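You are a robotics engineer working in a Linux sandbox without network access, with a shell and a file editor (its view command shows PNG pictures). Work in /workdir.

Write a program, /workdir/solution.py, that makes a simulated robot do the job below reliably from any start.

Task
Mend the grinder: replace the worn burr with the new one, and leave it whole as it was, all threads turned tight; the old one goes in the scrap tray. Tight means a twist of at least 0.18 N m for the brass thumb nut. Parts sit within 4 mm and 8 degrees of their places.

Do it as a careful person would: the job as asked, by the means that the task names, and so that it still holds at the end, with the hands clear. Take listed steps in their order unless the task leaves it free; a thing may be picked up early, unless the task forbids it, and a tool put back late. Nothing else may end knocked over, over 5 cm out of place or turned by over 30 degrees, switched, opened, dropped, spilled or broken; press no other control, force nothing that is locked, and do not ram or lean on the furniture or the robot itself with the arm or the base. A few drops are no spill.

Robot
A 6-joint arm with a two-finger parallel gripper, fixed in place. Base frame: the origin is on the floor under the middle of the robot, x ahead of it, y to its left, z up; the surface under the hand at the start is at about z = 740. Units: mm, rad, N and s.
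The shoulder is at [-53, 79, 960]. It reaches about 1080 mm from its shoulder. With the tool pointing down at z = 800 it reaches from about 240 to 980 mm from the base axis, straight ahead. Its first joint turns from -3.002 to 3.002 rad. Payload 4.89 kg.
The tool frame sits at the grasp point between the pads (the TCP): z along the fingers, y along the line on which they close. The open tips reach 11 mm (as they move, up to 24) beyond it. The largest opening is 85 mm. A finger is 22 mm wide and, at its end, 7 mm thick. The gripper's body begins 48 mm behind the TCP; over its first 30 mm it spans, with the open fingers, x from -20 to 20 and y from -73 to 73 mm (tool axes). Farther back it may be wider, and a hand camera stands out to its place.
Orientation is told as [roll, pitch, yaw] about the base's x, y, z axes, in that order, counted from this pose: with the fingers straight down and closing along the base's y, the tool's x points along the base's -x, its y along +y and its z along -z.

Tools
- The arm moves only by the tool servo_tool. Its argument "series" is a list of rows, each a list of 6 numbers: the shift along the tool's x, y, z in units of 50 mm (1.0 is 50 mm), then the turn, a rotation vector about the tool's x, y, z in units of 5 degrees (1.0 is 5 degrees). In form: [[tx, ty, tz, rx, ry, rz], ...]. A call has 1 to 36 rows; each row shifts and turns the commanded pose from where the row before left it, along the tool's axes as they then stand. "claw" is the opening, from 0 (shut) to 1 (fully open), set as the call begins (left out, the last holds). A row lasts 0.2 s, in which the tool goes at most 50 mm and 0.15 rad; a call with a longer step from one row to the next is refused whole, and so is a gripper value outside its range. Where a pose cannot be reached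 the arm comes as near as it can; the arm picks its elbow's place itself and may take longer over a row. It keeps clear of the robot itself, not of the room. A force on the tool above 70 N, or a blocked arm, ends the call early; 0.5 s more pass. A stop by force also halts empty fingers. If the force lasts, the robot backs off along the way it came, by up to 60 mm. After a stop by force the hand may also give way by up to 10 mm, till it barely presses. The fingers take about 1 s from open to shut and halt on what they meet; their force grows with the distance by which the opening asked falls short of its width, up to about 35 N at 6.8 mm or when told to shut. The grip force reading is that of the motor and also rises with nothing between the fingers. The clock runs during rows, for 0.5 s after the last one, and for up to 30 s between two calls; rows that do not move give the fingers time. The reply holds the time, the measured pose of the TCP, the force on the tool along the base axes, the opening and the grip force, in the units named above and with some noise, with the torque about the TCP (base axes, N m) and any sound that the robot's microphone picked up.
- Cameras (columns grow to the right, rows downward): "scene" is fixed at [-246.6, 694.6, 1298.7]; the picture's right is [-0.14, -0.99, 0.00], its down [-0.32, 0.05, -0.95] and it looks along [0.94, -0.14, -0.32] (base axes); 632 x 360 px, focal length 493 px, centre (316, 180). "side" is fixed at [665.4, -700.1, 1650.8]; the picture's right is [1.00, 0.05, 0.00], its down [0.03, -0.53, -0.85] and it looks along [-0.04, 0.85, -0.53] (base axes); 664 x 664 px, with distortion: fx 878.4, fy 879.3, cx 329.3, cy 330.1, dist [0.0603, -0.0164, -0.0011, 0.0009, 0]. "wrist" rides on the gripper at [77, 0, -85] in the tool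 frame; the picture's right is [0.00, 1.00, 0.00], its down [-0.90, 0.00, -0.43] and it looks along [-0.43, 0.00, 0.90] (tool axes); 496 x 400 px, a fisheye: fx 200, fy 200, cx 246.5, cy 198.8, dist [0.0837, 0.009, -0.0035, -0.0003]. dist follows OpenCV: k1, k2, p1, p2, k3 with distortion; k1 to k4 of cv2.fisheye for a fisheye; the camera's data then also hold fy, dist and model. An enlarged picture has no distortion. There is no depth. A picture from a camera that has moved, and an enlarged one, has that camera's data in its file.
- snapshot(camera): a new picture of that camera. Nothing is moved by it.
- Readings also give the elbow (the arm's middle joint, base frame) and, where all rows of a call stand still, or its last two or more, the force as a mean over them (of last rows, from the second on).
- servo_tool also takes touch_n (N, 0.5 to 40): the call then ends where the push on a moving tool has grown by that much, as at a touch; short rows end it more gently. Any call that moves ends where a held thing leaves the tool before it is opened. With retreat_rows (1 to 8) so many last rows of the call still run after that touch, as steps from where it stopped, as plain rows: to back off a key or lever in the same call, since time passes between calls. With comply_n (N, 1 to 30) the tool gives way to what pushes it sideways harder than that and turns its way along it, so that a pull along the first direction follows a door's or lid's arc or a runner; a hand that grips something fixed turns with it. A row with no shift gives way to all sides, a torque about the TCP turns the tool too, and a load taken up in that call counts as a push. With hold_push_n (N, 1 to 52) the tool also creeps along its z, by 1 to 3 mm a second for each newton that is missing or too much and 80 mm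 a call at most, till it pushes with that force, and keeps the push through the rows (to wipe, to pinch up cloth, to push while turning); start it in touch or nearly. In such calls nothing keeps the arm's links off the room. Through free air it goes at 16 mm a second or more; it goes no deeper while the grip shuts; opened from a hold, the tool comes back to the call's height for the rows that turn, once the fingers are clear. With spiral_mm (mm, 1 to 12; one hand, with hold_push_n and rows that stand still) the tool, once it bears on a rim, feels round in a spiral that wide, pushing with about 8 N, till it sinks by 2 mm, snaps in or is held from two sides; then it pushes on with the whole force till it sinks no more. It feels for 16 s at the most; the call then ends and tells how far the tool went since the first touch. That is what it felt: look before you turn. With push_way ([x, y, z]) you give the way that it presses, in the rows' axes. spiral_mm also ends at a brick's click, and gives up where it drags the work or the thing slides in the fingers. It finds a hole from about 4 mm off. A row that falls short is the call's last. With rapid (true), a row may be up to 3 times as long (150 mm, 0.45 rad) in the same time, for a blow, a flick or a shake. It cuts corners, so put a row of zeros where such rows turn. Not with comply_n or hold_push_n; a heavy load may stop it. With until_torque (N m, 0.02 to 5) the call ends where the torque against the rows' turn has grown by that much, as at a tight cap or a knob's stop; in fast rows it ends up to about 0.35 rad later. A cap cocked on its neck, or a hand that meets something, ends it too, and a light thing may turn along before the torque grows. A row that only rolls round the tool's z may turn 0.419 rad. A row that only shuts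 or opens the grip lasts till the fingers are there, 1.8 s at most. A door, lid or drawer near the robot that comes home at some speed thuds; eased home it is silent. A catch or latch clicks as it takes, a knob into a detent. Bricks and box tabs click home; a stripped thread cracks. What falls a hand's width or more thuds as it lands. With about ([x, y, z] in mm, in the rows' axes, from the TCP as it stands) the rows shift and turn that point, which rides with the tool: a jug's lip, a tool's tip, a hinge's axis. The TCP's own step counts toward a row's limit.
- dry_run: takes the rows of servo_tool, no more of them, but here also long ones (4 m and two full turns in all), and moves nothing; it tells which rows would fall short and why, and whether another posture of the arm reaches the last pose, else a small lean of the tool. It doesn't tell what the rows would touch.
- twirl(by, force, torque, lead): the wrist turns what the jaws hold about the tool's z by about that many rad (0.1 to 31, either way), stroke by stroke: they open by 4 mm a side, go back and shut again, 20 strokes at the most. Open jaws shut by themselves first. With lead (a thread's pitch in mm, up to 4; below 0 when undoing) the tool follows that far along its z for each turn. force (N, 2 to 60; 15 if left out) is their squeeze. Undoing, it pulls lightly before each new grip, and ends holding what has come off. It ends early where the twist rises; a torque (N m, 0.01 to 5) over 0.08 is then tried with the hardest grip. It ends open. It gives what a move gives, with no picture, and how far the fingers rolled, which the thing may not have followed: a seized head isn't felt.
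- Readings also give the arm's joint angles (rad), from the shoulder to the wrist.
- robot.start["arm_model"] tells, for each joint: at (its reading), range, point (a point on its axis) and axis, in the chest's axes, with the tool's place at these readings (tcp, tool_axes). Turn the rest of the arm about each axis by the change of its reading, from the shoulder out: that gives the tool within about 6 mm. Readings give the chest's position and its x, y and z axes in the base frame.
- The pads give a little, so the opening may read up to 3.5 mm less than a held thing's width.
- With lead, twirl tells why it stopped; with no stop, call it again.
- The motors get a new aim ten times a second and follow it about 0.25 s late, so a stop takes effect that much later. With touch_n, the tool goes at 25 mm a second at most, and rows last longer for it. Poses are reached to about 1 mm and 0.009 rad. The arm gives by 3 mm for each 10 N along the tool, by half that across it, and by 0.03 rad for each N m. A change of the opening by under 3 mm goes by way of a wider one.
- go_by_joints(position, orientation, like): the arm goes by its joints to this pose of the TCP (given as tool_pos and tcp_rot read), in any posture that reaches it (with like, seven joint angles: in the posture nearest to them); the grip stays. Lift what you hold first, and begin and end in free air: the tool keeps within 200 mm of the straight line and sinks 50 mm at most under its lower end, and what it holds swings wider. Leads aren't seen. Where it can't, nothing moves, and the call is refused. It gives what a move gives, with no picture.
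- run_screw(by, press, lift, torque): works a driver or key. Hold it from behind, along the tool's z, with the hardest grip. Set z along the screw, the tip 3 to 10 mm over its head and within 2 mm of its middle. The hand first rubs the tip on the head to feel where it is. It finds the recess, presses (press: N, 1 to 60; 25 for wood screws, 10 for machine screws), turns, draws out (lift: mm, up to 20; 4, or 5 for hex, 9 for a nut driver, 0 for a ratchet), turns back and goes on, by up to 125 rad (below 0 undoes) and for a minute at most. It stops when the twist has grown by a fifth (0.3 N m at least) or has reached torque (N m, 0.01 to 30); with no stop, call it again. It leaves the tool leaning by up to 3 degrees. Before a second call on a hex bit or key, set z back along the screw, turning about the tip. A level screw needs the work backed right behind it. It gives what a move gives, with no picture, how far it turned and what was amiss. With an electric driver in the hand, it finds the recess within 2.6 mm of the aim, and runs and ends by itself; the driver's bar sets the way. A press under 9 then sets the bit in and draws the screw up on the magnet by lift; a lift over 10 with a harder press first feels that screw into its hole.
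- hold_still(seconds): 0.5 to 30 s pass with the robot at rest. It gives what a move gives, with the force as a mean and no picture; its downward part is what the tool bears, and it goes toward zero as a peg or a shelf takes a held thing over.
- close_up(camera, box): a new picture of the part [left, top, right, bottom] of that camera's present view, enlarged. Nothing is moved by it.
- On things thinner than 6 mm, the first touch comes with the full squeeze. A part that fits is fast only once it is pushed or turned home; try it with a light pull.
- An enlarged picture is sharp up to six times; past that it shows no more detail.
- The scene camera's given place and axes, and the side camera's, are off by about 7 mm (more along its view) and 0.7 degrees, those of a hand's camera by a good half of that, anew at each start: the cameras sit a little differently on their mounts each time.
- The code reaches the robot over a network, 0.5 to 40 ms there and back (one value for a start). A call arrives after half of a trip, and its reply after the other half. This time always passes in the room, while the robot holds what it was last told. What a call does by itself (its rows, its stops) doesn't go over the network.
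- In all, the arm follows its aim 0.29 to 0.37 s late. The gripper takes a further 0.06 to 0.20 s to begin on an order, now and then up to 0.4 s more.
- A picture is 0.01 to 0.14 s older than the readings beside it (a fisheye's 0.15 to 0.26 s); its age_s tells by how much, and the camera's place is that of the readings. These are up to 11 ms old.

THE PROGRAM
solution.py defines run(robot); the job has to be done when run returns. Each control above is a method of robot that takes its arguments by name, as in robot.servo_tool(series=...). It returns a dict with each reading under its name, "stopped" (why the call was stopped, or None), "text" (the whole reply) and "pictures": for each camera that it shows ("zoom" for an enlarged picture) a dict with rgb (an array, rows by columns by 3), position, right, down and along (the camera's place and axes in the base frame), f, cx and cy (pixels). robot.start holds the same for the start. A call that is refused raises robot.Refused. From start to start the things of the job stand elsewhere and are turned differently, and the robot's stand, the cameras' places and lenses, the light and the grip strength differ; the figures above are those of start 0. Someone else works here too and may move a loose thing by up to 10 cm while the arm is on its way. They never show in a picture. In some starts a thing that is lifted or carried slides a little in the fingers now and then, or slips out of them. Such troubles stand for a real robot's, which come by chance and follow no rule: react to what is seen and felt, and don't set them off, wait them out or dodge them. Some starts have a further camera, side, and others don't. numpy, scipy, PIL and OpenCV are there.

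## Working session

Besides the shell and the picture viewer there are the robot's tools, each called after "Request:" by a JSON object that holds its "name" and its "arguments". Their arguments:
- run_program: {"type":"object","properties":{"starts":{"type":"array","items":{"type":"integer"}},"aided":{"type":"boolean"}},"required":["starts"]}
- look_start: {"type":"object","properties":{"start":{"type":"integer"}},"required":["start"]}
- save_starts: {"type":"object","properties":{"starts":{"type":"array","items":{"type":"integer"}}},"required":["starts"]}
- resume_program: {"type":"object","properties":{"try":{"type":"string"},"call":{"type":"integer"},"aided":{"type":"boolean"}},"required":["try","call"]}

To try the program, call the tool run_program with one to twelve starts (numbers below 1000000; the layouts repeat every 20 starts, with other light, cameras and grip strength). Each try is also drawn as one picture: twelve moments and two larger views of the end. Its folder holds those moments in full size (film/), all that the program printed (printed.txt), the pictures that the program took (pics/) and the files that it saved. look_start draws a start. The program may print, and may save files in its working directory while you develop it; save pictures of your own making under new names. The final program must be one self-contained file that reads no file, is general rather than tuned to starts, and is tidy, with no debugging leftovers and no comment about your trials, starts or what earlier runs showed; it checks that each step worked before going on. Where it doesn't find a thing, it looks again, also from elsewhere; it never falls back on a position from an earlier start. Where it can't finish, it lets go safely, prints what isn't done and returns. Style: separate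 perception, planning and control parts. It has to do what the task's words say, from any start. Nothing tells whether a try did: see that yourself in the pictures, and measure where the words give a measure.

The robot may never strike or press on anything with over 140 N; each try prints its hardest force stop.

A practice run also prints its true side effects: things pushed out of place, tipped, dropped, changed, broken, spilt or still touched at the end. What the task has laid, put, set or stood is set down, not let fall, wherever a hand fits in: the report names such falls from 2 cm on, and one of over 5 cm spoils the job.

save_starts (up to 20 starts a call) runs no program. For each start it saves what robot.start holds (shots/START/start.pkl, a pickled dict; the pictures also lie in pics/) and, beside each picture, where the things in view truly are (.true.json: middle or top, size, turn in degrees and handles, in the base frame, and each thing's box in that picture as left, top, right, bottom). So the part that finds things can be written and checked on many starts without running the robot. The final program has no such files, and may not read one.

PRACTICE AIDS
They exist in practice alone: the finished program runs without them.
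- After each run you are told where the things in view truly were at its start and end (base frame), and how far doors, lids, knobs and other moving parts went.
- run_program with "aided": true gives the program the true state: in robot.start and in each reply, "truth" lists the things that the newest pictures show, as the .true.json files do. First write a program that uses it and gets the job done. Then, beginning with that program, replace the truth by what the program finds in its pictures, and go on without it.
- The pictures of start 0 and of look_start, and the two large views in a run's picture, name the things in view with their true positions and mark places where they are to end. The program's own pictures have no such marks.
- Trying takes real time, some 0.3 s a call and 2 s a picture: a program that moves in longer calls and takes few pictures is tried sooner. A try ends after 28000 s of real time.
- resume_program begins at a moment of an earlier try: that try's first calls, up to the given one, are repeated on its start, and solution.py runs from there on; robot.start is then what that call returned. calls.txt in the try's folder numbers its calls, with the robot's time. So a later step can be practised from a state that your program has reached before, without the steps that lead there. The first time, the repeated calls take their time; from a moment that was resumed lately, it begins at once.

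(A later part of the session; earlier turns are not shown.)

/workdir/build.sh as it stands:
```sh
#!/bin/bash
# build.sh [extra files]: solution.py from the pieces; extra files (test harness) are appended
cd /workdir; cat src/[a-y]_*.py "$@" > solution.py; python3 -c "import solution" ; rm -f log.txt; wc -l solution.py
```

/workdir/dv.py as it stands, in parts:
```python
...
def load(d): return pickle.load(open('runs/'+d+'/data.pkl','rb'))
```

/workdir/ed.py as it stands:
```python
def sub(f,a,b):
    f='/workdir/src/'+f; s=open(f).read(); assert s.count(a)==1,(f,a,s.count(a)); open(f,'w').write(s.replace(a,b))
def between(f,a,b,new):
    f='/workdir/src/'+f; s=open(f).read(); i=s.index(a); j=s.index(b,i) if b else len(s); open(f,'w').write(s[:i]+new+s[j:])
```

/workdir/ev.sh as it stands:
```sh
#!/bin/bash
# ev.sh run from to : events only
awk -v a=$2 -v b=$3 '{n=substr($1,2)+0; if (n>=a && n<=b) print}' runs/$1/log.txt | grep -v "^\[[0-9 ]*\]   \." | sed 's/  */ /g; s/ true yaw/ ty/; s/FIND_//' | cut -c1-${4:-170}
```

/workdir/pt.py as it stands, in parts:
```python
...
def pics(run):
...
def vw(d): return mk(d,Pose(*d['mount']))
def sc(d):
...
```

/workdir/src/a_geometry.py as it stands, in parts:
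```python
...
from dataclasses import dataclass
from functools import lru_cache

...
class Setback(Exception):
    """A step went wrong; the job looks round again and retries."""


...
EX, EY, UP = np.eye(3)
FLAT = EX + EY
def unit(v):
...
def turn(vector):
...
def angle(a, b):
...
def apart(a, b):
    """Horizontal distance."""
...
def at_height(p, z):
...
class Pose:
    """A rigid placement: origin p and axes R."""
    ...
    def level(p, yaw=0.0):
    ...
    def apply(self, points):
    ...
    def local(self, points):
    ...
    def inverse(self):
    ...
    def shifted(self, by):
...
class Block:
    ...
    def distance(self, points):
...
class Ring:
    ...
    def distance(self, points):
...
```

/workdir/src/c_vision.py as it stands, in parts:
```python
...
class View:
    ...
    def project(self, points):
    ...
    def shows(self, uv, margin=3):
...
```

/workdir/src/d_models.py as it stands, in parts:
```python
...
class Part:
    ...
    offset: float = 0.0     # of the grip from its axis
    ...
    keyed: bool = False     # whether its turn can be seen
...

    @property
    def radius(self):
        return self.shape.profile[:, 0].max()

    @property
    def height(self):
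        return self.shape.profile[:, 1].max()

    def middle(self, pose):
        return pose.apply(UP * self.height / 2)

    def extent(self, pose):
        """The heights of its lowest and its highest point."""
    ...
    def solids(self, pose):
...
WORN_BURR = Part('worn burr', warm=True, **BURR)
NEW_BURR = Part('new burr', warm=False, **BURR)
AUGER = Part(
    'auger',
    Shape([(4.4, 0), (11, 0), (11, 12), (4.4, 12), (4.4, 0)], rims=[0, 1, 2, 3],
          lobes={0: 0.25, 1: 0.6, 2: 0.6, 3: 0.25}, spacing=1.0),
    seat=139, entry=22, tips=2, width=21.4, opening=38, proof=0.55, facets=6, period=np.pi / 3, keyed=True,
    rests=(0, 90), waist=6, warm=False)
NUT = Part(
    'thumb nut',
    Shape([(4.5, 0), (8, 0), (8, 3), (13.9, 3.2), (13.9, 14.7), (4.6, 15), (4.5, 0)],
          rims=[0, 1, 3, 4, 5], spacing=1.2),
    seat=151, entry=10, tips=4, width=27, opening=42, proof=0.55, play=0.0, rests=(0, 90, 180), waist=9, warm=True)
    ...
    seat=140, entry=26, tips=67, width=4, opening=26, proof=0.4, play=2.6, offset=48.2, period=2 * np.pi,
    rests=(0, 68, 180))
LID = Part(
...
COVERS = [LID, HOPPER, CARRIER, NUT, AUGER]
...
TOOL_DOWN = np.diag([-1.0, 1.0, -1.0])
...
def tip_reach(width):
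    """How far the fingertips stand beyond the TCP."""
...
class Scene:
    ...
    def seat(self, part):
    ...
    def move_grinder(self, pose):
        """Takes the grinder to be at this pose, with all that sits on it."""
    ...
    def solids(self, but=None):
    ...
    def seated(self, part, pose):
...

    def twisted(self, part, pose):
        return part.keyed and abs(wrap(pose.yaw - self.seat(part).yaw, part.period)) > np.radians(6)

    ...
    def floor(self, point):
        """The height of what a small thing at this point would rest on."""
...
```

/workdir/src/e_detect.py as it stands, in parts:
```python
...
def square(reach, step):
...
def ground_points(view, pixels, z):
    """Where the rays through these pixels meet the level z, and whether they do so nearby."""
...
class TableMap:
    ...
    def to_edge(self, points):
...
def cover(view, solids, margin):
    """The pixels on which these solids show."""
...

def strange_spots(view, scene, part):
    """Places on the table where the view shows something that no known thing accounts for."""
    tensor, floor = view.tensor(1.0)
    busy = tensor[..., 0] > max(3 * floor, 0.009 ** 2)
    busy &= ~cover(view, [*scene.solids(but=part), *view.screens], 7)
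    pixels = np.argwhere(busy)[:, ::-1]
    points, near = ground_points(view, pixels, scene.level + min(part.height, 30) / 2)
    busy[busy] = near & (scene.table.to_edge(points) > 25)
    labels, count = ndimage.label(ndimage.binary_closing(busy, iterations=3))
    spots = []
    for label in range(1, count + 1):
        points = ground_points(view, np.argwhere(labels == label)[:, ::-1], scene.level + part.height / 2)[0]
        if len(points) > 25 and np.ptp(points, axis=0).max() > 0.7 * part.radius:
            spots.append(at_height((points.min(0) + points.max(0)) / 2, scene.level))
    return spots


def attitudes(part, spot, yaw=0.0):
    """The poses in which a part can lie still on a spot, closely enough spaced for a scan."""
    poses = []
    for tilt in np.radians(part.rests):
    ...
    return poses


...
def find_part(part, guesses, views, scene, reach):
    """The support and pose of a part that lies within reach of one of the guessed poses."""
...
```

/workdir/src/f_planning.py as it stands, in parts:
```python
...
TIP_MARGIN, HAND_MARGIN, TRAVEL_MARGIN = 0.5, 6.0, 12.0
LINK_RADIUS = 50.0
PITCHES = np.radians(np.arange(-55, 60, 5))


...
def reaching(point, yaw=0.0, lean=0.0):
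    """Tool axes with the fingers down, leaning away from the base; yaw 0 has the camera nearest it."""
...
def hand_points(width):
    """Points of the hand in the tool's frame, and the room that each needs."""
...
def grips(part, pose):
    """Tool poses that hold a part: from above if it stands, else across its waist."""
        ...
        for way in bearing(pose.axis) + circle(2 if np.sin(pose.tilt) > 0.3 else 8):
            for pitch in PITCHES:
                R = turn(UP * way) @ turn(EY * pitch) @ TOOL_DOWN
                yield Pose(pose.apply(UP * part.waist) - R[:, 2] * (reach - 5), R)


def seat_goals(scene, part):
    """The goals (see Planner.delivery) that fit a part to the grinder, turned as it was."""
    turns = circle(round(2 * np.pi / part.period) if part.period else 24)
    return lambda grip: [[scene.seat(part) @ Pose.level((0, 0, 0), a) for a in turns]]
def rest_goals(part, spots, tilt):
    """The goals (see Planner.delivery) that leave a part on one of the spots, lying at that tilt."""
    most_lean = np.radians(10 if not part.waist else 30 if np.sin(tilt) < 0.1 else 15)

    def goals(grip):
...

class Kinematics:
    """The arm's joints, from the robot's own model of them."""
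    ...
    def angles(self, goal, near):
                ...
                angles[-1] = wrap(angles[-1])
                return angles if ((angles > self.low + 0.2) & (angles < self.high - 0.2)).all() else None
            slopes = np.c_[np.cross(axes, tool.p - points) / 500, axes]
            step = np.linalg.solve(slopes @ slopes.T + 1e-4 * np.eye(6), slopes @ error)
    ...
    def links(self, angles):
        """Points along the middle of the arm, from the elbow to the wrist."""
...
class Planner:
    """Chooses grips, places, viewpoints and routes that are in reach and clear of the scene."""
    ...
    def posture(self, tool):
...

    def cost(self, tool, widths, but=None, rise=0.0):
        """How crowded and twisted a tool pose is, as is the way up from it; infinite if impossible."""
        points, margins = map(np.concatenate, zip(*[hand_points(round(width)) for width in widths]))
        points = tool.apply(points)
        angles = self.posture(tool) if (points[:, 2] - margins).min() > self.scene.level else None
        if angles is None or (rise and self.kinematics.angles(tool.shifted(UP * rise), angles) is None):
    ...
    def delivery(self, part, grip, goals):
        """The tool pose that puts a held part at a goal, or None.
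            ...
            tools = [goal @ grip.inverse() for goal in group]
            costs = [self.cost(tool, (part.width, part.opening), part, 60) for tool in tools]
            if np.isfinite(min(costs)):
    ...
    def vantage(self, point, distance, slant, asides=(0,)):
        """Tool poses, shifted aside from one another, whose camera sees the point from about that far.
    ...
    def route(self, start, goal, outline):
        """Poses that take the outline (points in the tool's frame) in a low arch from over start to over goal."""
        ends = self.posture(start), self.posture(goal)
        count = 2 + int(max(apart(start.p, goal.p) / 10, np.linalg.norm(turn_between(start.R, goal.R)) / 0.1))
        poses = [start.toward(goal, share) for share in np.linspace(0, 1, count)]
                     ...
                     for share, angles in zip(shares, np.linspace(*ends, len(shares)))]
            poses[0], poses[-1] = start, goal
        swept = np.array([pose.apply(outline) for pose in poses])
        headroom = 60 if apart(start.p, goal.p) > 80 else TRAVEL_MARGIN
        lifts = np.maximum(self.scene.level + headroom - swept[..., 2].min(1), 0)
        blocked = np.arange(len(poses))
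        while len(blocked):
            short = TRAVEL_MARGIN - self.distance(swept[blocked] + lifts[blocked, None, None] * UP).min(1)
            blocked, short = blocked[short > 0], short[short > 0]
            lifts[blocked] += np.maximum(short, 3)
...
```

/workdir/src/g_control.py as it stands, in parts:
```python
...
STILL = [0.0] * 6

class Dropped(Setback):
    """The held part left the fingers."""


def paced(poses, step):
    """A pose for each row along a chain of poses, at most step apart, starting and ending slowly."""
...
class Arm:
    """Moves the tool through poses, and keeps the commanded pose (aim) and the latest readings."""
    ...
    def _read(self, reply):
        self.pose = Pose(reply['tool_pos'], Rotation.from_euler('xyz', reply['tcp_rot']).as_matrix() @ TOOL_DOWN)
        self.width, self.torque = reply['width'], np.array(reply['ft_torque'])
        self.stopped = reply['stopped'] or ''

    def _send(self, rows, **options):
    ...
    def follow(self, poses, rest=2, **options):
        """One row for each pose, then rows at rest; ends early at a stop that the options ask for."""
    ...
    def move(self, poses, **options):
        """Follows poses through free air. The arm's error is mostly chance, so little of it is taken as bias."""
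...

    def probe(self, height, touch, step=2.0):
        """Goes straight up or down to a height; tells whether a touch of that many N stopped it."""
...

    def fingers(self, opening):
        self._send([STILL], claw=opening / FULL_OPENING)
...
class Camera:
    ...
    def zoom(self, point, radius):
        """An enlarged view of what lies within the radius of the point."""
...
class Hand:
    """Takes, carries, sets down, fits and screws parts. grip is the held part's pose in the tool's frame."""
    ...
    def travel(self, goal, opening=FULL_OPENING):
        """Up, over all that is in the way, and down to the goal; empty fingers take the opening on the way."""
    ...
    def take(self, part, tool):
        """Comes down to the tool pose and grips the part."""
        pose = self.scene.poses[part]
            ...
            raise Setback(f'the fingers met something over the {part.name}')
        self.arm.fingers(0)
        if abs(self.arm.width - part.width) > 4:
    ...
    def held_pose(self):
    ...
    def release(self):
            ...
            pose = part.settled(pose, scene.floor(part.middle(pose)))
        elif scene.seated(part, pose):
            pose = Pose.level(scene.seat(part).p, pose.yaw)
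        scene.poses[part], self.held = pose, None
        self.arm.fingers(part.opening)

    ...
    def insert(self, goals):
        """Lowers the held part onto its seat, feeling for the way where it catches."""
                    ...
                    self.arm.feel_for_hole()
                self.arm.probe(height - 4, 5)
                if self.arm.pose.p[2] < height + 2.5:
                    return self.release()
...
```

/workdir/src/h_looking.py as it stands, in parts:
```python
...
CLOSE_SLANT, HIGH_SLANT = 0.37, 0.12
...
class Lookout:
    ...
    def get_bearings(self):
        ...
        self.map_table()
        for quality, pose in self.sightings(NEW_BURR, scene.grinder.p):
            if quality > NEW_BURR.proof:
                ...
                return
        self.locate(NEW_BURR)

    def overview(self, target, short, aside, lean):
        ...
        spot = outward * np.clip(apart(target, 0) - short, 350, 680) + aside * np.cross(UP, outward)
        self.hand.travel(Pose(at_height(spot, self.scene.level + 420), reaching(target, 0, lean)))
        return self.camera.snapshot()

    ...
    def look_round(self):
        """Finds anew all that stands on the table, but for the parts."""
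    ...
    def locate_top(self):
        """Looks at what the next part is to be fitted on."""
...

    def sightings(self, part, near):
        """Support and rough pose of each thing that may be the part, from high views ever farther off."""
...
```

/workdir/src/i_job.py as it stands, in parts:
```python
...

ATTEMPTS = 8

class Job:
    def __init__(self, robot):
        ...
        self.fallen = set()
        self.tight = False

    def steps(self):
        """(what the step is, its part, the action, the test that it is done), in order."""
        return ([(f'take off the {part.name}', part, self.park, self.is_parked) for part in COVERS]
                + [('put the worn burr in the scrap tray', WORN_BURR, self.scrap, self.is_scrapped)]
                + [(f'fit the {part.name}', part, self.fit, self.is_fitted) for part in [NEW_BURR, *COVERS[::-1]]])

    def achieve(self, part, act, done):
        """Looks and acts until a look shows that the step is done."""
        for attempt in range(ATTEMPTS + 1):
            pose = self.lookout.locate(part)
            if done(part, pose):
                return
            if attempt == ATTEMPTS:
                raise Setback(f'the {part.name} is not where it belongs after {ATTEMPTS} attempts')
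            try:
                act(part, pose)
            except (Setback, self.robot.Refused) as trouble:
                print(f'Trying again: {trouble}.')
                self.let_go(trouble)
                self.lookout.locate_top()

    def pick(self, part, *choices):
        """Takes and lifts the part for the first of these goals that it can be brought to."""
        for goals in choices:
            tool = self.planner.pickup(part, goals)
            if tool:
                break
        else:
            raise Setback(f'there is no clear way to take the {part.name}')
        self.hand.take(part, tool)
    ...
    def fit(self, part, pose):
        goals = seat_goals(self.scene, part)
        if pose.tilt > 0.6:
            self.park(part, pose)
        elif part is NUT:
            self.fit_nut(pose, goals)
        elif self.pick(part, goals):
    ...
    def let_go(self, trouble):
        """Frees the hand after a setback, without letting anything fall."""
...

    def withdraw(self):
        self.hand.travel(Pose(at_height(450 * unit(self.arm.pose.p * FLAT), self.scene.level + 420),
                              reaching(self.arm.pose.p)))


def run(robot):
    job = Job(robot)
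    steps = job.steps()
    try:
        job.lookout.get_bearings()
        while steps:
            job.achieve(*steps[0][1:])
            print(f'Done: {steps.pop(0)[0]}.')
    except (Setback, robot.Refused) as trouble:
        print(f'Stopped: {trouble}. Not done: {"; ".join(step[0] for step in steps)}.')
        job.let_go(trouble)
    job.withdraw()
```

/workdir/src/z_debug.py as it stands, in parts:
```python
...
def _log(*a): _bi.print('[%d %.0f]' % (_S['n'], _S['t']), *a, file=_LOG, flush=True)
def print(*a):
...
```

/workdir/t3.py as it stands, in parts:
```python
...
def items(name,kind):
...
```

View /tmp/m.png

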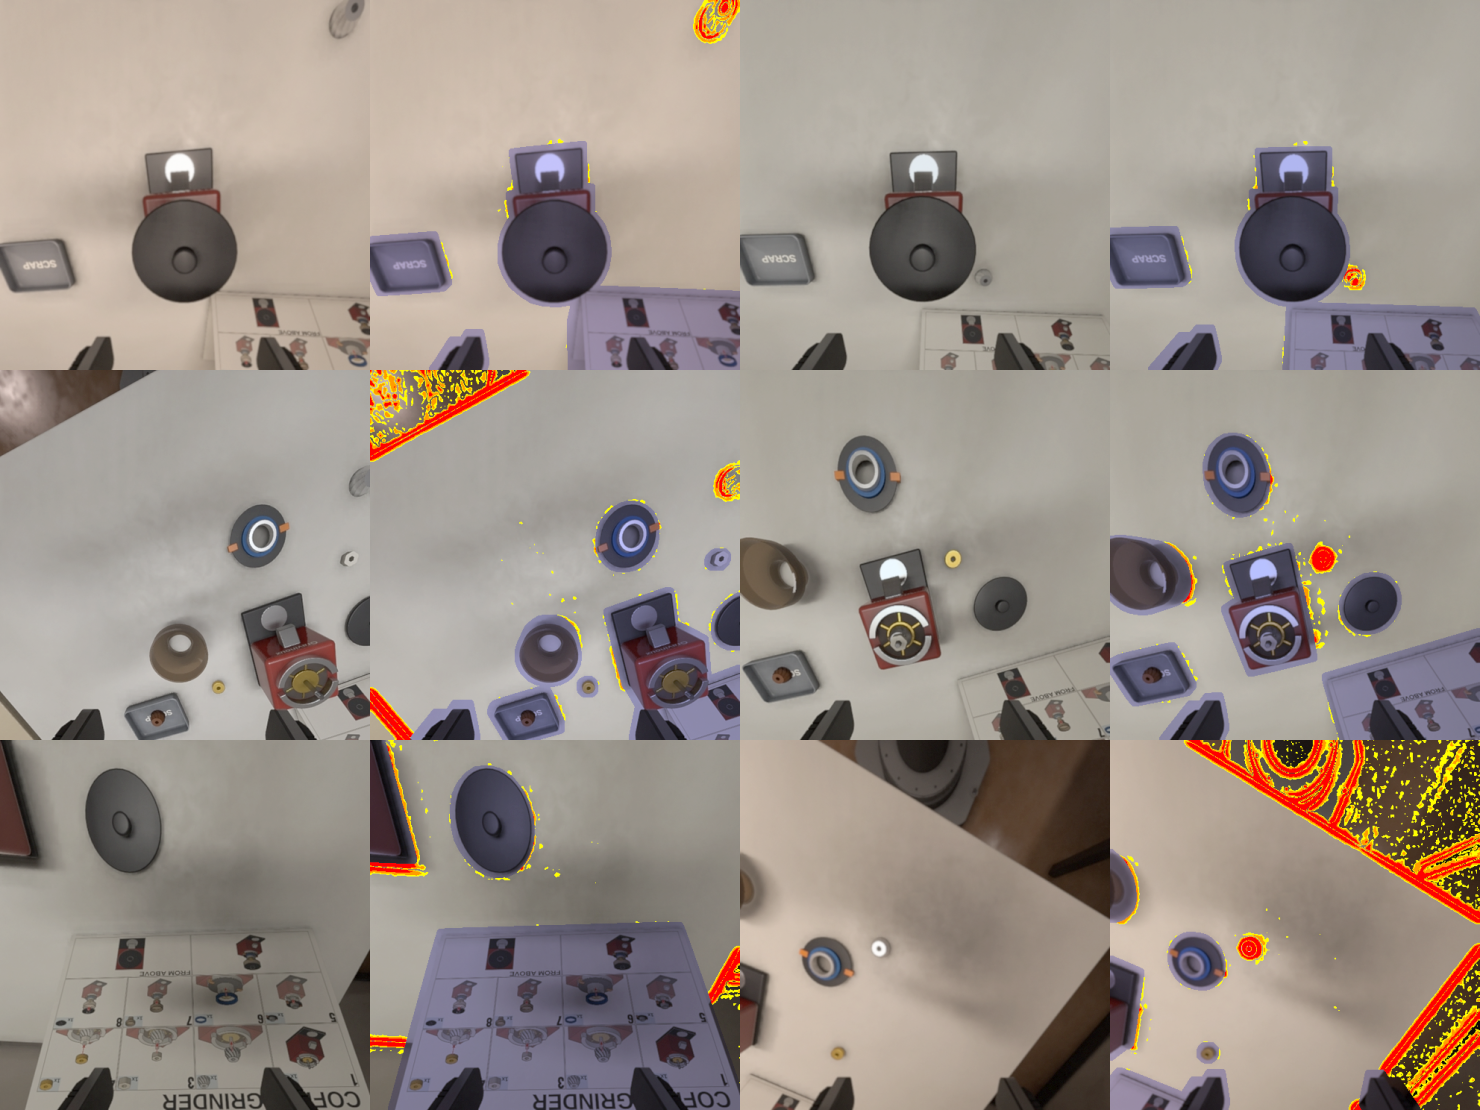

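```bash
cd /workdir && cat > t12.py <<'EOF'
from pt import *
D=pics('019_start12'); n=max(D); d=D[n]; S=sc(d)
st=pickle.load(open('shots/12/start.pkl','rb')); K=Kinematics(st); P=Planner(S,K)
print(S.grinder.p,np.degrees(S.grinder.yaw),S.card.p,{k.name:v.p for k,v in S.poses.items()})
pose=S.poses[AUGER]
for tool in grips(AUGER,pose):
    pts,m=map(np.concatenate,zip(*[hand_points(round(w)) for w in (AUGER.width,AUGER.opening)]))
    a=P.posture(tool); links=K.links(a)
    print(round(tool.yaw,2),P.cost(tool,(AUGER.width,AUGER.opening),AUGER,60),(P.distance(tool.apply(pts),AUGER)-m).min(),P.distance(links,AUGER).min(),P.delivery(AUGER,tool.inverse()@pose,seat_goals(S,AUGER)) is not None)
EOF
python3 t12.py; ./ev.sh 019_start12 140 260 | head -30
```

```text
[547.25 455.84 739.85] -44.34631795074523 [380.3  702.6  739.85] {'lid': array([388.36, 555.7 , 739.85]), 'hopper': array([608.25, 255.37, 739.85]), 'ring carrier': array([387.64, 296.61, 739.85]), 'thumb nut': array([667.41, 377.14, 739.85]), 'auger': array([707.44, 475.84, 739.85]), 'worn burr': array([801.05, 282.36, 743.85]), 'new burr': array([547.22, 455.54, 856.3 ])}
3.13 inf -5.955690091189922 128.60443805809882 False
-2.11 1.6996513319293678 28.517341485566334 128.58315117823145 False
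-1.06 22.778763533252356 2.0625987637772862 128.58143199307443 False
-0.01 7.983127630875973 22.336304579759584 128.60104584060525 False
1.03 7.724720601084325 28.517341485566376 128.61376210713917 False
2.08 22.520717404480973 2.0625987637772845 128.62796505557785 False
[144 549] IN_HAND auger q 0.94 slid [-0.28 -0.05 -0.89] tipped 0.0 spin -0.7 ERR [ 0.01 0.65 -0.16] ty -1.0 tilt 0 (@144)
[145 552] BRING auger height 765.0
[152 561] PART auger n1 v2 reach 12 q 0.75 [707.23 475.68 739.85] yaw -0.9 tilt 0.0 ERR [ 0.23 -0.32 -0.15] ty -1.0 tilt 0 (@152)
[152 561] PRINT Done: take off the auger.
[156 568] PART worn burr n1 v2 reach 12 q 0.67 [547.95 456.36 854.85] yaw -44.3 tilt 0.0 ERR [-0.05 0.36 -0.15] ty -45.0 tilt 0 (@156)
[156 568] PICKUP worn burr [547.95 456.36 879.83] yaw -149.3 tilt 180.0
[164 589] FIXTURE TRAY q 0.57 [801.26 282.39 739.85] yaw 135.1 tilt 0.0
[166 594] IN_HAND worn burr q 0.92 slid [-0.71 -0.04 -0.19] tipped 0.0 spin 0.0 ERR [-0.37 -0.16 0.61] ty -73.0 tilt 0 (@166)
[167 596] BRING worn burr height 768.6
[174 606] PART worn burr n1 v2 reach 12 q 0.90 [801.05 282.36 743.85] yaw -75.0 tilt 0.0 ERR [ 0.05 0.36 -0.15] ty -73.0 tilt 0 (@174)
[176 609] FIXTURE TRAY q 0.68 [802.34 286.5 739.85] yaw 137.6 tilt 0.0
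[180 617] FIXTURE GRINDER_TOP q 0.67 [547.9 456.16 739.85] yaw -44.8 tilt 0.0
[180 617] PRINT Done: put the worn burr in the scrap tray.
[184 623] PART new burr n1 v2 reach 12 q 0.76 [618.95 589.4 739.85] yaw 0.0 tilt 0.0 ERR [-0.05 0.4 -0.15] ty 97.0 tilt 0 (@184)
[184 623] PICKUP new burr [618.95 589.4 764.83] yaw -75.0 tilt 180.0
[191 642] IN_HAND new burr q 0.88 slid [ 0.23 -0.02 -0.23] tipped 0.0 spin 0.0 ERR [-0.01 0.46 0.25] ty 23.0 tilt 0 (@191)
[192 644] BRING new burr height 879.6
[199 659] PART new burr n1 v2 reach 12 q 0.84 [547.25 455.84 856.3 ] yaw -74.2 tilt 0.3 ERR [ 0.25 -0.21 1.3 ] ty 23.0 tilt 0 (@199)
[199 659] MOVE_GRINDER [547.25 455.84 739.85] yaw -44.3 tilt 0.0
[199 659] PRINT Done: fit the new burr.
[203 666] PART auger n1 v2 reach 12 q 0.94 [707.53 475.59 739.85] yaw -0.9 tilt 0.0 ERR [ 0.53 -0.41 -0.15] ty -1.0 tilt 0 (@203)
[203 666] PICKUP auger None
[203 666] PRINT Trying again: there is no clear way to take the auger.
[207 673] PART new burr n1 v2 reach 12 q 0.83 [547.29 455.82 856.3 ] yaw -74.2 tilt 0.3 ERR [ 0.29 -0.23 1.3 ] ty 23.0 tilt 0 (@207)
[211 679] PART auger n1 v2 reach 12 q 0.95 [707.62 475.61 739.85] yaw -0.8 tilt 0.0 ERR [ 0.62 -0.39 -0.15] ty -1.0 tilt 0 (@211)
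[211 679] PICKUP auger None
[211 679] PRINT Trying again: there is no clear way to take the auger.
[215 686] PART new burr n1 v2 reach 12 q 0.82 [547.41 455.74 856.3 ] yaw -74.2 tilt 0.3 ERR [ 0.42 -0.32 1.3 ] ty 23.0 tilt 0 (@215)
[219 693] PART auger n1 v2 reach 12 q 0.75 [707.33 475.73 739.85] yaw -0.9 tilt 0.0 ERR [ 0.33 -0.27 -0.15] ty -1.0 tilt 0 (@219)
[219 693] PICKUP auger None
```

```bash
cd /workdir && cp -r src src_v1 && cat > /tmp/e1.py <<'EOF'
import sys; sys.path.insert(0,'/workdir')
from ed import *
# ---- exceptions
sub('a_geometry.py','''    """A step went wrong; the job looks round again and retries."""
''','''    """A step went wrong; the job looks again and retries."""


class Dropped(Setback):
    """The held part left the fingers."""


class Stuck(Exception):
    """The job cannot go on."""
''')
sub('g_control.py','''class Dropped(Setback):
    """The held part left the fingers."""


''','')
# ---- models
sub('d_models.py','''    def twisted(self, part, pose):''','''    def corrected(self, part, pose):
        """The pose, rid of the errors that the part's seat or the table rules out."""
        if self.seated(part, pose):
            return Pose.level(at_height(pose.p, self.level + part.seat), pose.yaw)
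        return pose.shifted(UP * max(0, self.level - part.extent(pose)[0]))

    def twisted(self, part, pose):''')
sub('d_models.py','''    def middle(self, pose):''','''    @property
    def lean(self):
        """How far it may lean when it is let go, and still come to stand."""
        return 0.55 * np.arctan2(self.shape.profile[1, 0], self.height / 2)

    def middle(self, pose):''')
sub('d_models.py','''    rests=(0, 68, 180))''','''    rests=(0, 68, 180), waist=75)''')
# ---- search
between('e_detect.py','def strange_spots','def attitudes','''def strange_spots(view, scene, part):
    """Places on the table where the view shows a thing that is not accounted for, the most like the part first."""
    free = ~cover(view, [*scene.solids(but=part), *view.screens], 6)
    weighted = np.dstack([np.log(view.rgb + 20.0), np.ones(free.shape)]) * free[..., None]
    fine, coarse = [blurred[..., :3] / (blurred[..., 3:] + 1e-6)
                    for blurred in (cv2.GaussianBlur(weighted, (0, 0), blur) for blur in (1.2, 4))]
    busy = free & (np.abs(fine - coarse).max(2) > 0.03)
    points, near = ground_points(view, np.argwhere(busy)[:, ::-1], scene.level)
    busy[busy] = near & (scene.table.to_edge(points) > 15)
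    busy = ndimage.binary_fill_holes(ndimage.binary_closing(busy, iterations=4))
    labels, count = ndimage.label(ndimage.binary_opening(busy, np.ones((7, 7))))
    spots = []
    for label in range(1, count + 1):
        points = ground_points(view, np.argwhere(labels == label)[:, ::-1], scene.level + part.height / 2)[0]
        (x, y), sides, _ = cv2.minAreaRect(points[:, :2].astype(np.float32))
        spots.append((np.abs(np.log(np.divide(sides, 2 * part.radius + 6))).max(), np.array([x, y, scene.level])))
    return [spot for misfit, spot in sorted(spots, key=lambda entry: entry[0]) if misfit < 1]


''')
# ---- planning
sub('f_planning.py','''LINK_RADIUS = 50.0
''','''LINK_RADIUS = 50.0
ELBOW_CORNER = (20, -70)  # behind and to the right of this, the elbow meets the robot's own body
''')
sub('f_planning.py','''                return angles if ((angles > self.low + 0.2) & (angles < self.high - 0.2)).all() else None
''','''                in_range = ((angles > self.low + 0.2) & (angles < self.high - 0.2)).all()
                return angles if in_range and (points[2, :2] > ELBOW_CORNER).any() else None
''')
sub('f_planning.py','''            for pitch in PITCHES:
                R = turn(UP * way) @ turn(EY * pitch) @ TOOL_DOWN
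                yield Pose(pose.apply(UP * part.waist) - R[:, 2] * (reach - 5), R)
''','''            for pitch in PITCHES:
                R = turn(UP * way) @ turn(EY * pitch) @ TOOL_DOWN
                tool = Pose(pose.apply(UP * part.waist) - R[:, 2] * (reach - 5), R)
                if not part.offset:
                    yield tool
                elif angle(tool.axis, -pose.axis) < 0.7:
                    yield from (tool.shifted(R[:, 1] * part.offset * side) for side in (-1, 1))
''')
sub('f_planning.py','''    most_lean = np.radians(10 if not part.waist else 30 if np.sin(tilt) < 0.1 else 15)
''','''    most_lean = part.lean if np.sin(tilt) < 0.1 else np.radians(15)
''')
sub('f_planning.py','''    def cost(self, tool, widths, but=None, rise=0.0):
        """How crowded and twisted a tool pose is, as is the way up from it; infinite if impossible."""
        points, margins = map(np.concatenate, zip(*[hand_points(round(width)) for width in widths]))
        points = tool.apply(points)
''','''    def within_reach(self, tool):
        """The tool pose, moved away from the robot if the elbow needs that."""
        options = (tool.shifted(unit(tool.p * FLAT) * out) for out in range(0, 300, 20))
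        return next((option for option in options if self.posture(option) is not None), tool)

    def cost(self, tool, widths, but=None, rise=0.0, give=0.0):
        """How crowded and twisted a tool pose is, as is the way up from it; infinite if impossible.

        give is how much higher the tool may stop, where it goes down by touch.
        """
        points, margins = map(np.concatenate, zip(*[hand_points(round(width)) for width in widths]))
        points = tool.apply(points) + UP * give
''')
sub('f_planning.py','''self.cost(tool, (part.width, part.opening), part, 60) for tool in tools]''','''self.cost(tool, (part.width, part.opening), part, 60, 2) for tool in tools]''')
sub('f_planning.py','''        ends = self.posture(start), self.posture(goal)
''','''        options = []
        for bulge in (0, 60, 120, 200):
            poses = self._over(self._between(start, goal, bulge), outline)
            options.append((sum(self.posture(pose) is None for pose in poses[1:-1:3]), poses))
            if options[-1][0] == 0:
                break
        return min(options, key=lambda option: option[0])[1]

    def _between(self, start, goal, bulge):
        """Poses from start to goal that bulge away from the robot, and turn the way the wrist can."""
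        ends = self.posture(start), self.posture(goal)
''')
sub('f_planning.py','''            poses[0], poses[-1] = start, goal
        swept = np.array([pose.apply(outline) for pose in poses])
        headroom = 60 if apart(start.p, goal.p) > 80 else TRAVEL_MARGIN
''','''            poses[0], poses[-1] = start, goal
        bulges = min(bulge, apart(start.p, goal.p) / 2) * np.sin(np.linspace(0, np.pi, len(poses)))
        return [pose.shifted(unit(pose.p * FLAT) * out) for pose, out in zip(poses, bulges)]

    def _over(self, poses, outline):
        swept = np.array([pose.apply(outline) for pose in poses])
        headroom = 60 if apart(poses[0].p, poses[-1].p) > 80 else TRAVEL_MARGIN
''')
# ---- control
between('g_control.py','    def probe(','    def fingers','''    def advance(self, way, length, touch, step):
        """Goes straight along a direction; tells whether a touch of that many N stopped it."""
        start = self.aim
        gone = np.cumsum(np.minimum(step, 1 + 0.4 * np.arange(length + 1)))
        self.follow([start.shifted(way * each) for each in [*gone[gone < length], length]], touch_n=touch)
        if self.stopped:
            self.aim = start.shifted(way * ((self.pose.p - start.p) @ way))
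        return bool(self.stopped)

    def probe(self, height, touch, step=2.0):
        """Goes straight up or down to a height, or until a touch."""
        rise = height - self.aim.p[2]
        return self.advance(UP * np.sign(rise), abs(rise), touch, step)

''')
sub('g_control.py','''        self.width, self.torque = reply['width'], np.array(reply['ft_torque'])
        self.stopped = reply['stopped'] or \'\'
''','''        self.width, self.stopped = reply['width'], reply['stopped'] or \'\'
''')
between('g_control.py','        """Comes down to the tool pose and grips the part."""','        self.arm.fingers(0)','''        """Comes in to the tool pose along the fingers, and grips the part."""
        fingertips = tool.apply(UP * tip_reach(part.opening))
        back = ((fingertips - part.points(self.scene.poses[part])) @ tool.axis).max() + 8
        hover = tool.shifted(-back * tool.axis)
        self.travel(hover.shifted(UP * 8), part.opening)
        self.arm.move(paced([self.arm.aim, hover], 6))
        length = (tool.p - self.arm.aim.p) @ tool.axis
        if self.arm.advance(tool.axis, length, 6, 3.0) and (tool.p - self.arm.pose.p) @ tool.axis > 1.5:
            self.arm.advance(-tool.axis, length, 15, 3.0)
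            raise Setback(f'the fingers met something short of the {part.name}')
''')
sub('g_control.py','''        elif scene.seated(part, pose):
            pose = Pose.level(scene.seat(part).p, pose.yaw)
        scene.poses[part], self.held = pose, None
''','''        scene.poses[part], self.held = scene.corrected(part, pose), None
''')
sub('g_control.py','''                self.arm.probe(height - 4, 5)
                if self.arm.pose.p[2] < height + 2.5:''','''                if not self.arm.probe(height - 7, 5):
                    raise Setback(f'there is no seat under the {part.name}')
                if self.arm.pose.p[2] < height + 2.5:''')
# ---- looking
between('h_looking.py','        for quality, pose in self.sightings(NEW_BURR','        self.locate(NEW_BURR)','')
sub('h_looking.py','''        self.hand.travel(Pose(at_height(spot, self.scene.level + 420), reaching(target, 0, lean)))
''','''        tool = Pose(at_height(spot, self.scene.level + 420), reaching(target, 0, lean))
        self.hand.travel(self.planner.within_reach(tool))
''')
between('h_looking.py','    def sightings(',None,'''    def sightings(self, part, centre):
        """Places round the centre where a high view shows something that may be the part."""
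        try:
            self.hand.travel(self.planner.vantage(centre, 430, HIGH_SLANT)[0])
        except Setback:
            return []
        return strange_spots(self.camera.zoom(centre, 260), self.scene, part)[:3]

    def tiles(self, near, spacing):
        """The centres of high views that cover the table, the nearest first."""
        centres = near + square(660, spacing)
        centres = centres[(self.scene.table.to_edge(centres) > 0) & (np.abs(apart(centres, 0) - 620) < 430)]
        return centres[np.argsort(apart(centres, near))]

    def likely_places(self, part):
        """Guessed poses of a part and how far off they may be, ever less likely."""
        scene = self.scene
        last = scene.poses.get(part, scene.grinder)
        near = at_height(part.middle(last), scene.level)

        def lying_at(point, reach):
            return attitudes(part, at_height(point, scene.floor(point)), last.yaw), reach

        def on_table(centres):
            for centre in centres:
                for spot in self.sightings(part, centre):
                    yield lying_at(spot, 14 + 0.4 * part.radius)

        def on_shaft():
            turns = np.arange(0, part.period, np.pi / 12) if part.keyed else [last.yaw - scene.seat(part).yaw]
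            return [scene.seat(part) @ Pose.level(UP * rise, a)
                    for rise in np.arange(0, part.entry + 3, 3) for a in turns], 6

        def on_grinder():
            for y, reach in ((0, 50), (-88, 44)):
                yield lying_at(scene.grinder.apply(EY * y), reach)

        if part not in scene.poses:
            yield from on_table(self.tiles(near, 330))
        else:
            yield [last], 12
            if apart(near, scene.grinder.p) < 60:
                yield on_shaft()
            yield from on_table([near])
            if apart(near, scene.grinder.p) < 200:
                yield from on_grinder()
        for spacing in (330, 220):
            self.look_round()
            yield on_shaft()
            yield from on_table(self.tiles(near, spacing))
            yield from on_grinder()
            yield lying_at(near, 30)
            if scene.tray:
                yield lying_at(scene.tray.p, 50)

    def locate(self, part):
        """Finds a part from close by, wherever it has got to, and returns its pose."""
        scene = self.scene
        for guesses, reach in self.likely_places(part):
            middle = np.mean([part.middle(guess) for guess in guesses], axis=0)
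            depth = np.ptp([guess.p[2] for guess in guesses if guess.tilt < 0.1] or [0])
            try:
                views = self.views(middle, 1.25 * part.radius + reach + 0.3 * depth,
                                   140 + 0.3 * part.radius + (part.height + depth) / 2)
            except Setback:
                continue
            quality, pose = find_part(part, guesses, views, scene, reach)
            if quality > part.proof:
                if scene.seated(part, pose) and apart(pose.p, scene.grinder.p) > part.play:
                    scene.move_grinder(Pose(at_height(pose.p, scene.level), scene.grinder.R))
                scene.poses[part] = scene.corrected(part, pose)
                return scene.poses[part]
        raise Stuck(f'the {part.name} is not to be seen')


''')
# ---- job
sub('i_job.py','ATTEMPTS = 8','ATTEMPTS = 12')
sub('i_job.py','''        self.tight = False

    def steps''','''        self.tight = self.shaken = False

    def steps''')
between('i_job.py','    def steps(','    def pick(','''    def steps(self):
        """(what the step is, an attempt at it that tells whether it is done), in order."""
        return ([('look the table over', self.lookout.get_bearings)]
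                + [(f'take off the {part.name}', partial(self.attempt, part, self.is_parked, self.park))
                   for part in COVERS]
                + [('put the worn burr in the scrap tray', partial(self.attempt, WORN_BURR, self.is_scrapped, self.scrap))]
                + [(f'fit the {part.name}', partial(self.attempt, part, self.is_fitted, self.fit))
                   for part in [NEW_BURR, *COVERS[::-1]]])

    def achieve(self, attempt):
        for _ in range(ATTEMPTS):
            try:
                if attempt():
                    return
            except (Setback, self.robot.Refused) as trouble:
                print(f'Trying again: {trouble}.')
                self.shaken = True
                self.let_go(trouble)
        raise Stuck(f'{ATTEMPTS} attempts have failed')

    def attempt(self, part, done, act):
        """Looks at the part, and acts on it unless the look shows that the step is done."""
        pose = self.lookout.locate(part)
        if done(part, pose):
            return True
        act(part, pose)
        return False

''')
sub('i_job.py','''        goals = seat_goals(self.scene, part)
        if pose.tilt > 0.6:''','''        goals = seat_goals(self.scene, part)
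        if self.shaken and self.scene.on_table(part, pose):
            self.lookout.locate_top()
            self.shaken = False
        elif pose.tilt > 0.6:''')
between('i_job.py','    def withdraw(',None,'''    def withdraw(self):
        """Takes the empty hand up and back, clear of the work."""
        here = self.arm.pose.p
        tool = Pose(at_height(450 * unit(here * FLAT), self.scene.level + 420), reaching(here))
        try:
            self.hand.travel(self.planner.within_reach(tool))
        except (Setback, self.robot.Refused) as trouble:
            print(f'The hand is not fully withdrawn: {trouble}.')


def run(robot):
    job = Job(robot)
    steps = job.steps()
    try:
        while steps:
            job.achieve(steps[0][1])
            print(f'Done: {steps.pop(0)[0]}.')
    except (Stuck, Setback, robot.Refused) as trouble:
        print(f'Stopped: {trouble}. Not done: {"; ".join(name for name, _ in steps)}.')
        job.let_go(trouble)
    job.withdraw()
''')
sub('a_geometry.py','from functools import lru_cache','from functools import lru_cache, partial')
sub('h_looking.py','''        self.locate(NEW_BURR)
''','''        return self.locate(NEW_BURR)
''')
EOF
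python3 /tmp/e1.py && ./build.sh src/z_debug.py && cat > t13.py <<'EOF'
from pt import *
T=pickle.load(open('/tmp/tiles.pkl','rb')); last=None
for r,n in T:
    if r!=last: D=pics(r); last=r
    d=D[n]; v=vw(d); S=sc(d); part=NUT if (r=='019_start16' and n>400) else NEW_BURR
    t=time.time(); sp=strange_spots(v,S,part)
    tt=[x for x in d['truth'] if x['name']=={'thumb nut':'brass thumb nut'}.get(part.name,part.name)]
    print(r,n,len(sp),[int(apart(s,np.array(tt[0]['centre']))) for s in sp] if tt else '-', 'inview' if tt and v.shows(v.project(np.array(tt[0]['centre'],float))) else '')
EOF
python3 t13.py
```

```text
1774 solution.py
017_start0 23 1 [1] inview
019_start1 25 1 [5] inview
019_start10 25 1 [5] inview
019_start10 27 2 [3, 377] inview
019_start10 29 0 [] 
019_start10 209 1 [4] inview
019_start12 25 0 [] inview
019_start12 27 1 [6] inview
019_start13 23 0 [] inview
019_start16 23 1 [16] 
019_start16 213 1 [940] 
019_start16 231 2 [0, 370] inview
019_start16 268 1 [332] inview
019_start16 286 0 [] inview
019_start16 304 2 [664, 593] 
019_start16 322 5 [336, 811, 843, 857, 909] 
019_start16 340 1 [334] 
019_start16 402 1 [1] inview
019_start16 420 2 [169, 539] 
019_start16 438 0 [] 
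019_start16 456 4 [546, 1, 435, 519] inview
019_start16 474 0 [] 
019_start16 492 1 [583] 
019_start16 510 1 [818] 
019_start17 25 1 [6] inview
019_start17 27 1 [651] 
019_start17 29 0 [] 
019_start17 31 2 [3, 343] inview
019_start17 33 0 [] 
019_start17 213 1 [1259] 
019_start17 231 2 [499, 15] inview
019_start17 249 4 [694, 708, 722, 1201] 
019_start17 263 7 [872, 896, 991, 849, 649, 1055, 857] 
019_start17 277 1 [799] 
019_start2 25 1 [3] inview
019_start36 23 1 [16] 
019_start36 25 1 [6] inview
019_start36 27 1 [557] 
019_start36 29 1 [354] 
019_start36 31 2 [585, 1257] 
019_start36 33 0 [] 
019_start36 204 2 [642, 648] 
019_start36 222 2 [6, 440] inview
019_start36 240 0 [] 
019_start36 281 1 [678] 
019_start36 299 2 [644, 616] 
019_start36 317 1 [2] inview
019_start36 335 2 [3, 485] inview
019_start36 350 0 [] 
019_start36 368 2 [4, 515] inview
019_start7 23 1 [10] inview
019_start7 216 1 [7] inview
019_start7 234 1 [1] inview
019_start7 252 4 [601, 609, 552, 386] 
019_start7 270 0 [] 
019_start7 288 0 [] 
019_start7 306 0 [] 
019_start7 324 0 [] 
```

```bash
cd /workdir && cat > src/z_drop.py <<'EOF'


# ---------------------------------------------------------------- drop harness (not in the final program)
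_D = dict(p=0.5, left=None, most=7, n=0, rng=None, only=None, far=0.6)
_take, _follow = Hand.take, Arm.follow
def _take2(self, part, tool):
    _D['left'] = None
    pose = self.scene.poses[part]
    _take(self, part, tool)
    if _D['rng'] is None: _D['rng'] = np.random.default_rng(int(abs(self.camera.mount.p[0]) * 1e5) + _D.get('seed', 0))
    r = _D['rng']
    if pose.tilt < 0.3 and _D['n'] < _D['most'] and r.random() < _D['p'] and (not _D['only'] or part.name in _D['only']):
        _D['left'] = r.uniform(60, 260) if r.random() < _D['far'] else r.uniform(30, 60)
def _follow2(self, poses, rest=2, **o):
    hand = _S['job'].hand; poses = list(poses)
    if hand.held and _D['left'] is not None and poses:
        last = self.aim
        for k, pose in enumerate(poses):
            _D['left'] -= np.linalg.norm(pose.p - last.p); last = pose
            if _D['left'] < 0:
                _follow(self, poses[:k + 1], 0, **o)
                if self.stopped: _D['left'] = 30; return
                _D['left'] = None; _D['n'] += 1
                hp = hand.held_pose()
                _log('DROP', hand.held.name, 'foot %.0f over table, in grinder frame' % (hp.p[2] - hand.scene.level), hand.scene.grinder.local(hp.p))
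                self._read(self.robot.servo_tool(series=[STILL] * 3, claw=min(85, self.width + 16) / 85))
                raise Dropped('dropped by the harness')
    _follow(self, poses, rest, **o)
Hand.take, Arm.follow = _take2, _follow2
EOF
./build.sh src/z_debug.py src/z_drop.py
```

```text
1803 solution.py
```

Request:
{"name": "run_program", "arguments": {"starts": [5,7,12,17,3,8], "aided": true}}

```text
start 5: the program ran to its end; ended at 1323 s after 393 calls; force stops 0; side effects: none; picture: runs/021_start5/film.png
truly, at the start (base frame, mm): new burr middle [-13.0, 498.0, 752.0], turned 72.0 degrees; ring carrier middle [165.0, 660.0, 874.0], turned 0.0 degrees; hopper gasket middle [165.0, 660.0, 874.0], turned 0.0 degrees; grinder hopper middle [165.0, 660.0, 922.0], turned 0.0 degrees; grinder lid middle [165.0, 660.0, 972.0], turned 0.0 degrees; scrap tray top [465.0, 720.0, 744.0], turned 0.0 degrees
truly, at the end (base frame, mm): new burr middle [-13.0, 498.0, 752.0], turned 72.0 degrees; bean auger middle [185.0, 639.0, 862.0], turned 97.0 degrees; ring carrier middle [165.0, 420.0, 757.0], turned -15.0 degrees; hopper gasket middle [165.0, 420.0, 757.0], turned -15.0 degrees; grinder hopper middle [282.0, 613.0, 782.0], turned 19.0 degrees; grinder lid middle [-16.0, 680.0, 754.0], turned 14.0 degrees; brass thumb nut middle [285.0, 780.0, 747.0], turned 112.0 degrees; worn burr middle [165.0, 660.0, 867.0], turned 0.0 degrees; scrap tray top [465.0, 720.0, 744.0], turned 0.0 degrees
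[59] Trying again: dropped by the harness.
[138] Trying again: the part slipped out of the fingers.
[155] Trying again: dropped by the harness.
[247] Trying again: there is no clear way to take the auger.
[392] Stopped: the auger is not to be seen. Not done: take off the auger; put the worn burr in the scrap tray; fit the new burr; fit the auger; fit the thumb nut; fit the ring carrier; fit the hopper; fit the lid.

start 7: the program ran to its end; ended at 219 s after 110 calls; force stops 0; side effects: none; picture: runs/021_start7/film.png
truly, at the start (base frame, mm): new burr middle [274.0, 518.0, 752.0], turned 108.0 degrees; ring carrier middle [619.0, 527.0, 874.0], turned -45.0 degrees; hopper gasket middle [619.0, 527.0, 874.0], turned -45.0 degrees; grinder hopper middle [619.0, 527.0, 922.0], turned -45.0 degrees; grinder lid middle [619.0, 527.0, 972.0], turned -45.0 degrees; scrap tray top [873.0, 357.0, 744.0], turned -45.0 degrees
truly, at the end (base frame, mm): new burr middle [274.0, 518.0, 752.0], turned 108.0 degrees; ring carrier middle [619.0, 527.0, 874.0], turned -45.0 degrees; hopper gasket middle [619.0, 527.0, 874.0], turned -45.0 degrees; grinder hopper middle [748.0, 529.0, 781.0], turned 143.0 degrees; grinder lid middle [505.0, 625.0, 754.0], turned -23.0 degrees; brass thumb nut middle [619.0, 527.0, 898.0], turned -45.0 degrees; scrap tray top [873.0, 357.0, 744.0], turned -45.0 degrees
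[38] Trying again: dropped by the harness.
[54] Trying again: dropped by the harness.
[69] Trying again: there is no clear way to take the hopper.
[73] Trying again: there is no clear way to take the hopper.
[77] Trying again: there is no clear way to take the hopper.
[81] Trying again: there is no clear way to take the hopper.
[85] Trying again: there is no clear way to take the hopper.
[89] Trying again: there is no clear way to take the hopper.
[93] Trying again: there is no clear way to take the hopper.
[97] Trying again: there is no clear way to take the hopper.
[101] Trying again: there is no clear way to take the hopper.
[105] Trying again: there is no clear way to take the hopper.
[109] Trying again: there is no clear way to take the hopper.
[109] Stopped: 12 attempts have failed. Not done: take off the hopper; take off the ring carrier; take off the thumb nut; take off the auger; put the worn burr in the scrap tray; fit the new burr; fit the auger; fit the thumb nut; fit the ring carrier; fit the hopper; fit the lid.

start 12: the program ran to its end; ended at 643 s after 207 calls; force stops 0; side effects: none; picture: runs/021_start12/film.png
truly, at the start (base frame, mm): new burr middle [619.0, 589.0, 752.0], turned 97.0 degrees; ring carrier middle [548.0, 456.0, 874.0], turned -45.0 degrees; hopper gasket middle [548.0, 456.0, 874.0], turned -45.0 degrees; grinder hopper middle [548.0, 456.0, 922.0], turned -45.0 degrees; grinder lid middle [548.0, 456.0, 972.0], turned -45.0 degrees; scrap tray top [803.0, 287.0, 744.0], turned -45.0 degrees
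truly, at the end (base frame, mm): new burr middle [619.0, 589.0, 752.0], turned 97.0 degrees; bean auger middle [548.0, 456.0, 885.0], turned -45.0 degrees; ring carrier middle [476.0, 388.0, 802.0], turned -47.0 degrees; hopper gasket middle [474.0, 386.0, 803.0], turned -48.0 degrees; grinder hopper middle [608.0, 256.0, 782.0], turned -75.0 degrees; grinder lid middle [417.0, 536.0, 754.0], turned -24.0 degrees; brass thumb nut middle [548.0, 456.0, 898.0], turned -45.0 degrees; worn burr middle [548.0, 456.0, 867.0], turned -45.0 degrees; scrap tray top [803.0, 287.0, 744.0], turned -45.0 degrees
[42] Trying again: dropped by the harness.
[77] Trying again: dropped by the harness.
[206] Stopped: the ring carrier is not to be seen. Not done: take off the ring carrier; take off the thumb nut; take off the auger; put the worn burr in the scrap tray; fit the new burr; fit the auger; fit the thumb nut; fit the ring carrier; fit the hopper; fit the lid.

start 17: the program ran to its end; ended at 779 s after 268 calls; force stops 0; side effects: none; picture: runs/021_start17/film.png
truly, at the start (base frame, mm): new burr middle [292.0, 436.0, 752.0], turned -58.0 degrees; ring carrier middle [583.0, 491.0, 874.0], turned -45.0 degrees; hopper gasket middle [583.0, 491.0, 874.0], turned -45.0 degrees; grinder hopper middle [583.0, 491.0, 922.0], turned -45.0 degrees; grinder lid middle [583.0, 491.0, 972.0], turned -45.0 degrees; scrap tray top [838.0, 322.0, 744.0], turned -45.0 degrees
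truly, at the end (base frame, mm): new burr middle [292.0, 436.0, 752.0], turned -58.0 degrees; bean auger middle [583.0, 491.0, 885.0], turned -45.0 degrees; ring carrier middle [505.0, 387.0, 769.0], turned -47.0 degrees; hopper gasket middle [504.0, 387.0, 769.0], turned -43.0 degrees; grinder hopper middle [643.0, 272.0, 782.0], turned 4.0 degrees; grinder lid middle [461.0, 594.0, 754.0], turned -21.0 degrees; brass thumb nut middle [583.0, 491.0, 898.0], turned -45.0 degrees; worn burr middle [583.0, 491.0, 867.0], turned -45.0 degrees; scrap tray top [838.0, 322.0, 744.0], turned -45.0 degrees
[40] Trying again: dropped by the harness.
[56] Trying again: dropped by the harness.
[94] Trying again: dropped by the harness.
[267] Stopped: the ring carrier is not to be seen. Not done: take off the ring carrier; take off the thumb nut; take off the auger; put the worn burr in the scrap tray; fit the new burr; fit the auger; fit the thumb nut; fit the ring carrier; fit the hopper; fit the lid.

start 3: the program ran to its end; ended at 225 s after 115 calls; force stops 0; side effects: none; picture: runs/021_start3/film.png
truly, at the start (base frame, mm): new burr middle [594.0, 451.0, 752.0], turned 86.0 degrees; ring carrier middle [654.0, 350.0, 874.0], turned -45.0 degrees; hopper gasket middle [654.0, 350.0, 874.0], turned -45.0 degrees; grinder hopper middle [654.0, 350.0, 922.0], turned -45.0 degrees; grinder lid middle [654.0, 350.0, 972.0], turned -45.0 degrees; scrap tray top [909.0, 180.0, 744.0], turned -45.0 degrees
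truly, at the end (base frame, mm): new burr middle [594.0, 451.0, 752.0], turned 86.0 degrees; ring carrier middle [655.0, 351.0, 874.0], turned -45.0 degrees; hopper gasket middle [656.0, 351.0, 874.0], turned -41.0 degrees; grinder hopper middle [391.0, 247.0, 782.0], turned -178.0 degrees; grinder lid middle [714.0, 150.0, 754.0], turned -61.0 degrees; brass thumb nut middle [654.0, 350.0, 898.0], turned -45.0 degrees; scrap tray top [909.0, 180.0, 744.0], turned -45.0 degrees
[59] Trying again: dropped by the harness.
[74] Trying again: there is no clear way to take the hopper.
[78] Trying again: there is no clear way to take the hopper.
[82] Trying again: there is no clear way to take the hopper.
[86] Trying again: there is no clear way to take the hopper.
[90] Trying again: there is no clear way to take the hopper.
[94] Trying again: there is no clear way to take the hopper.
[98] Trying again: there is no clear way to take the hopper.
[102] Trying again: there is no clear way to take the hopper.
[106] Trying again: there is no clear way to take the hopper.
[110] Trying again: there is no clear way to take the hopper.
[114] Trying again: there is no clear way to take the hopper.
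[114] Stopped: 12 attempts have failed. Not done: take off the hopper; take off the ring carrier; take off the thumb nut; take off the auger; put the worn burr in the scrap tray; fit the new burr; fit the auger; fit the thumb nut; fit the ring carrier; fit the hopper; fit the lid.

start 8: the program ran to its end; ended at 756 s after 298 calls; force stops 0; side effects: none; picture: runs/021_start8/film.png
truly, at the start (base frame, mm): new burr middle [516.0, 215.0, 752.0], turned 1.0 degrees; ring carrier middle [654.0, 350.0, 874.0], turned -45.0 degrees; hopper gasket middle [654.0, 350.0, 874.0], turned -45.0 degrees; grinder hopper middle [654.0, 350.0, 922.0], turned -45.0 degrees; grinder lid middle [654.0, 350.0, 972.0], turned -45.0 degrees; scrap tray top [909.0, 180.0, 744.0], turned -45.0 degrees
truly, at the end (base frame, mm): 
[40] Trying again: dropped by the harness.
[159] Trying again: there is no clear way to take the lid.
[219] Trying again: there is no clear way to take the lid.
[229] Trying again: there is no clear way to take the lid.
[233] Trying again: there is no clear way to take the lid.
[237] Trying again: there is no clear way to take the lid.
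[247] Trying again: there is no clear way to take the lid.
[257] Trying again: there is no clear way to take the lid.
[267] Trying again: there is no clear way to take the lid.
[277] Trying again: there is no clear way to take the lid.
[287] Trying again: there is no clear way to take the lid.
[297] Trying again: there is no clear way to take the lid.
[297] Stopped: 12 attempts have failed. Not done: take off the lid; take off the hopper; take off the ring carrier; take off the thumb nut; take off the auger; put the worn burr in the scrap tray; fit the new burr; fit the auger; fit the thumb nut; fit the ring carrier; fit the hopper; fit the lid.
```

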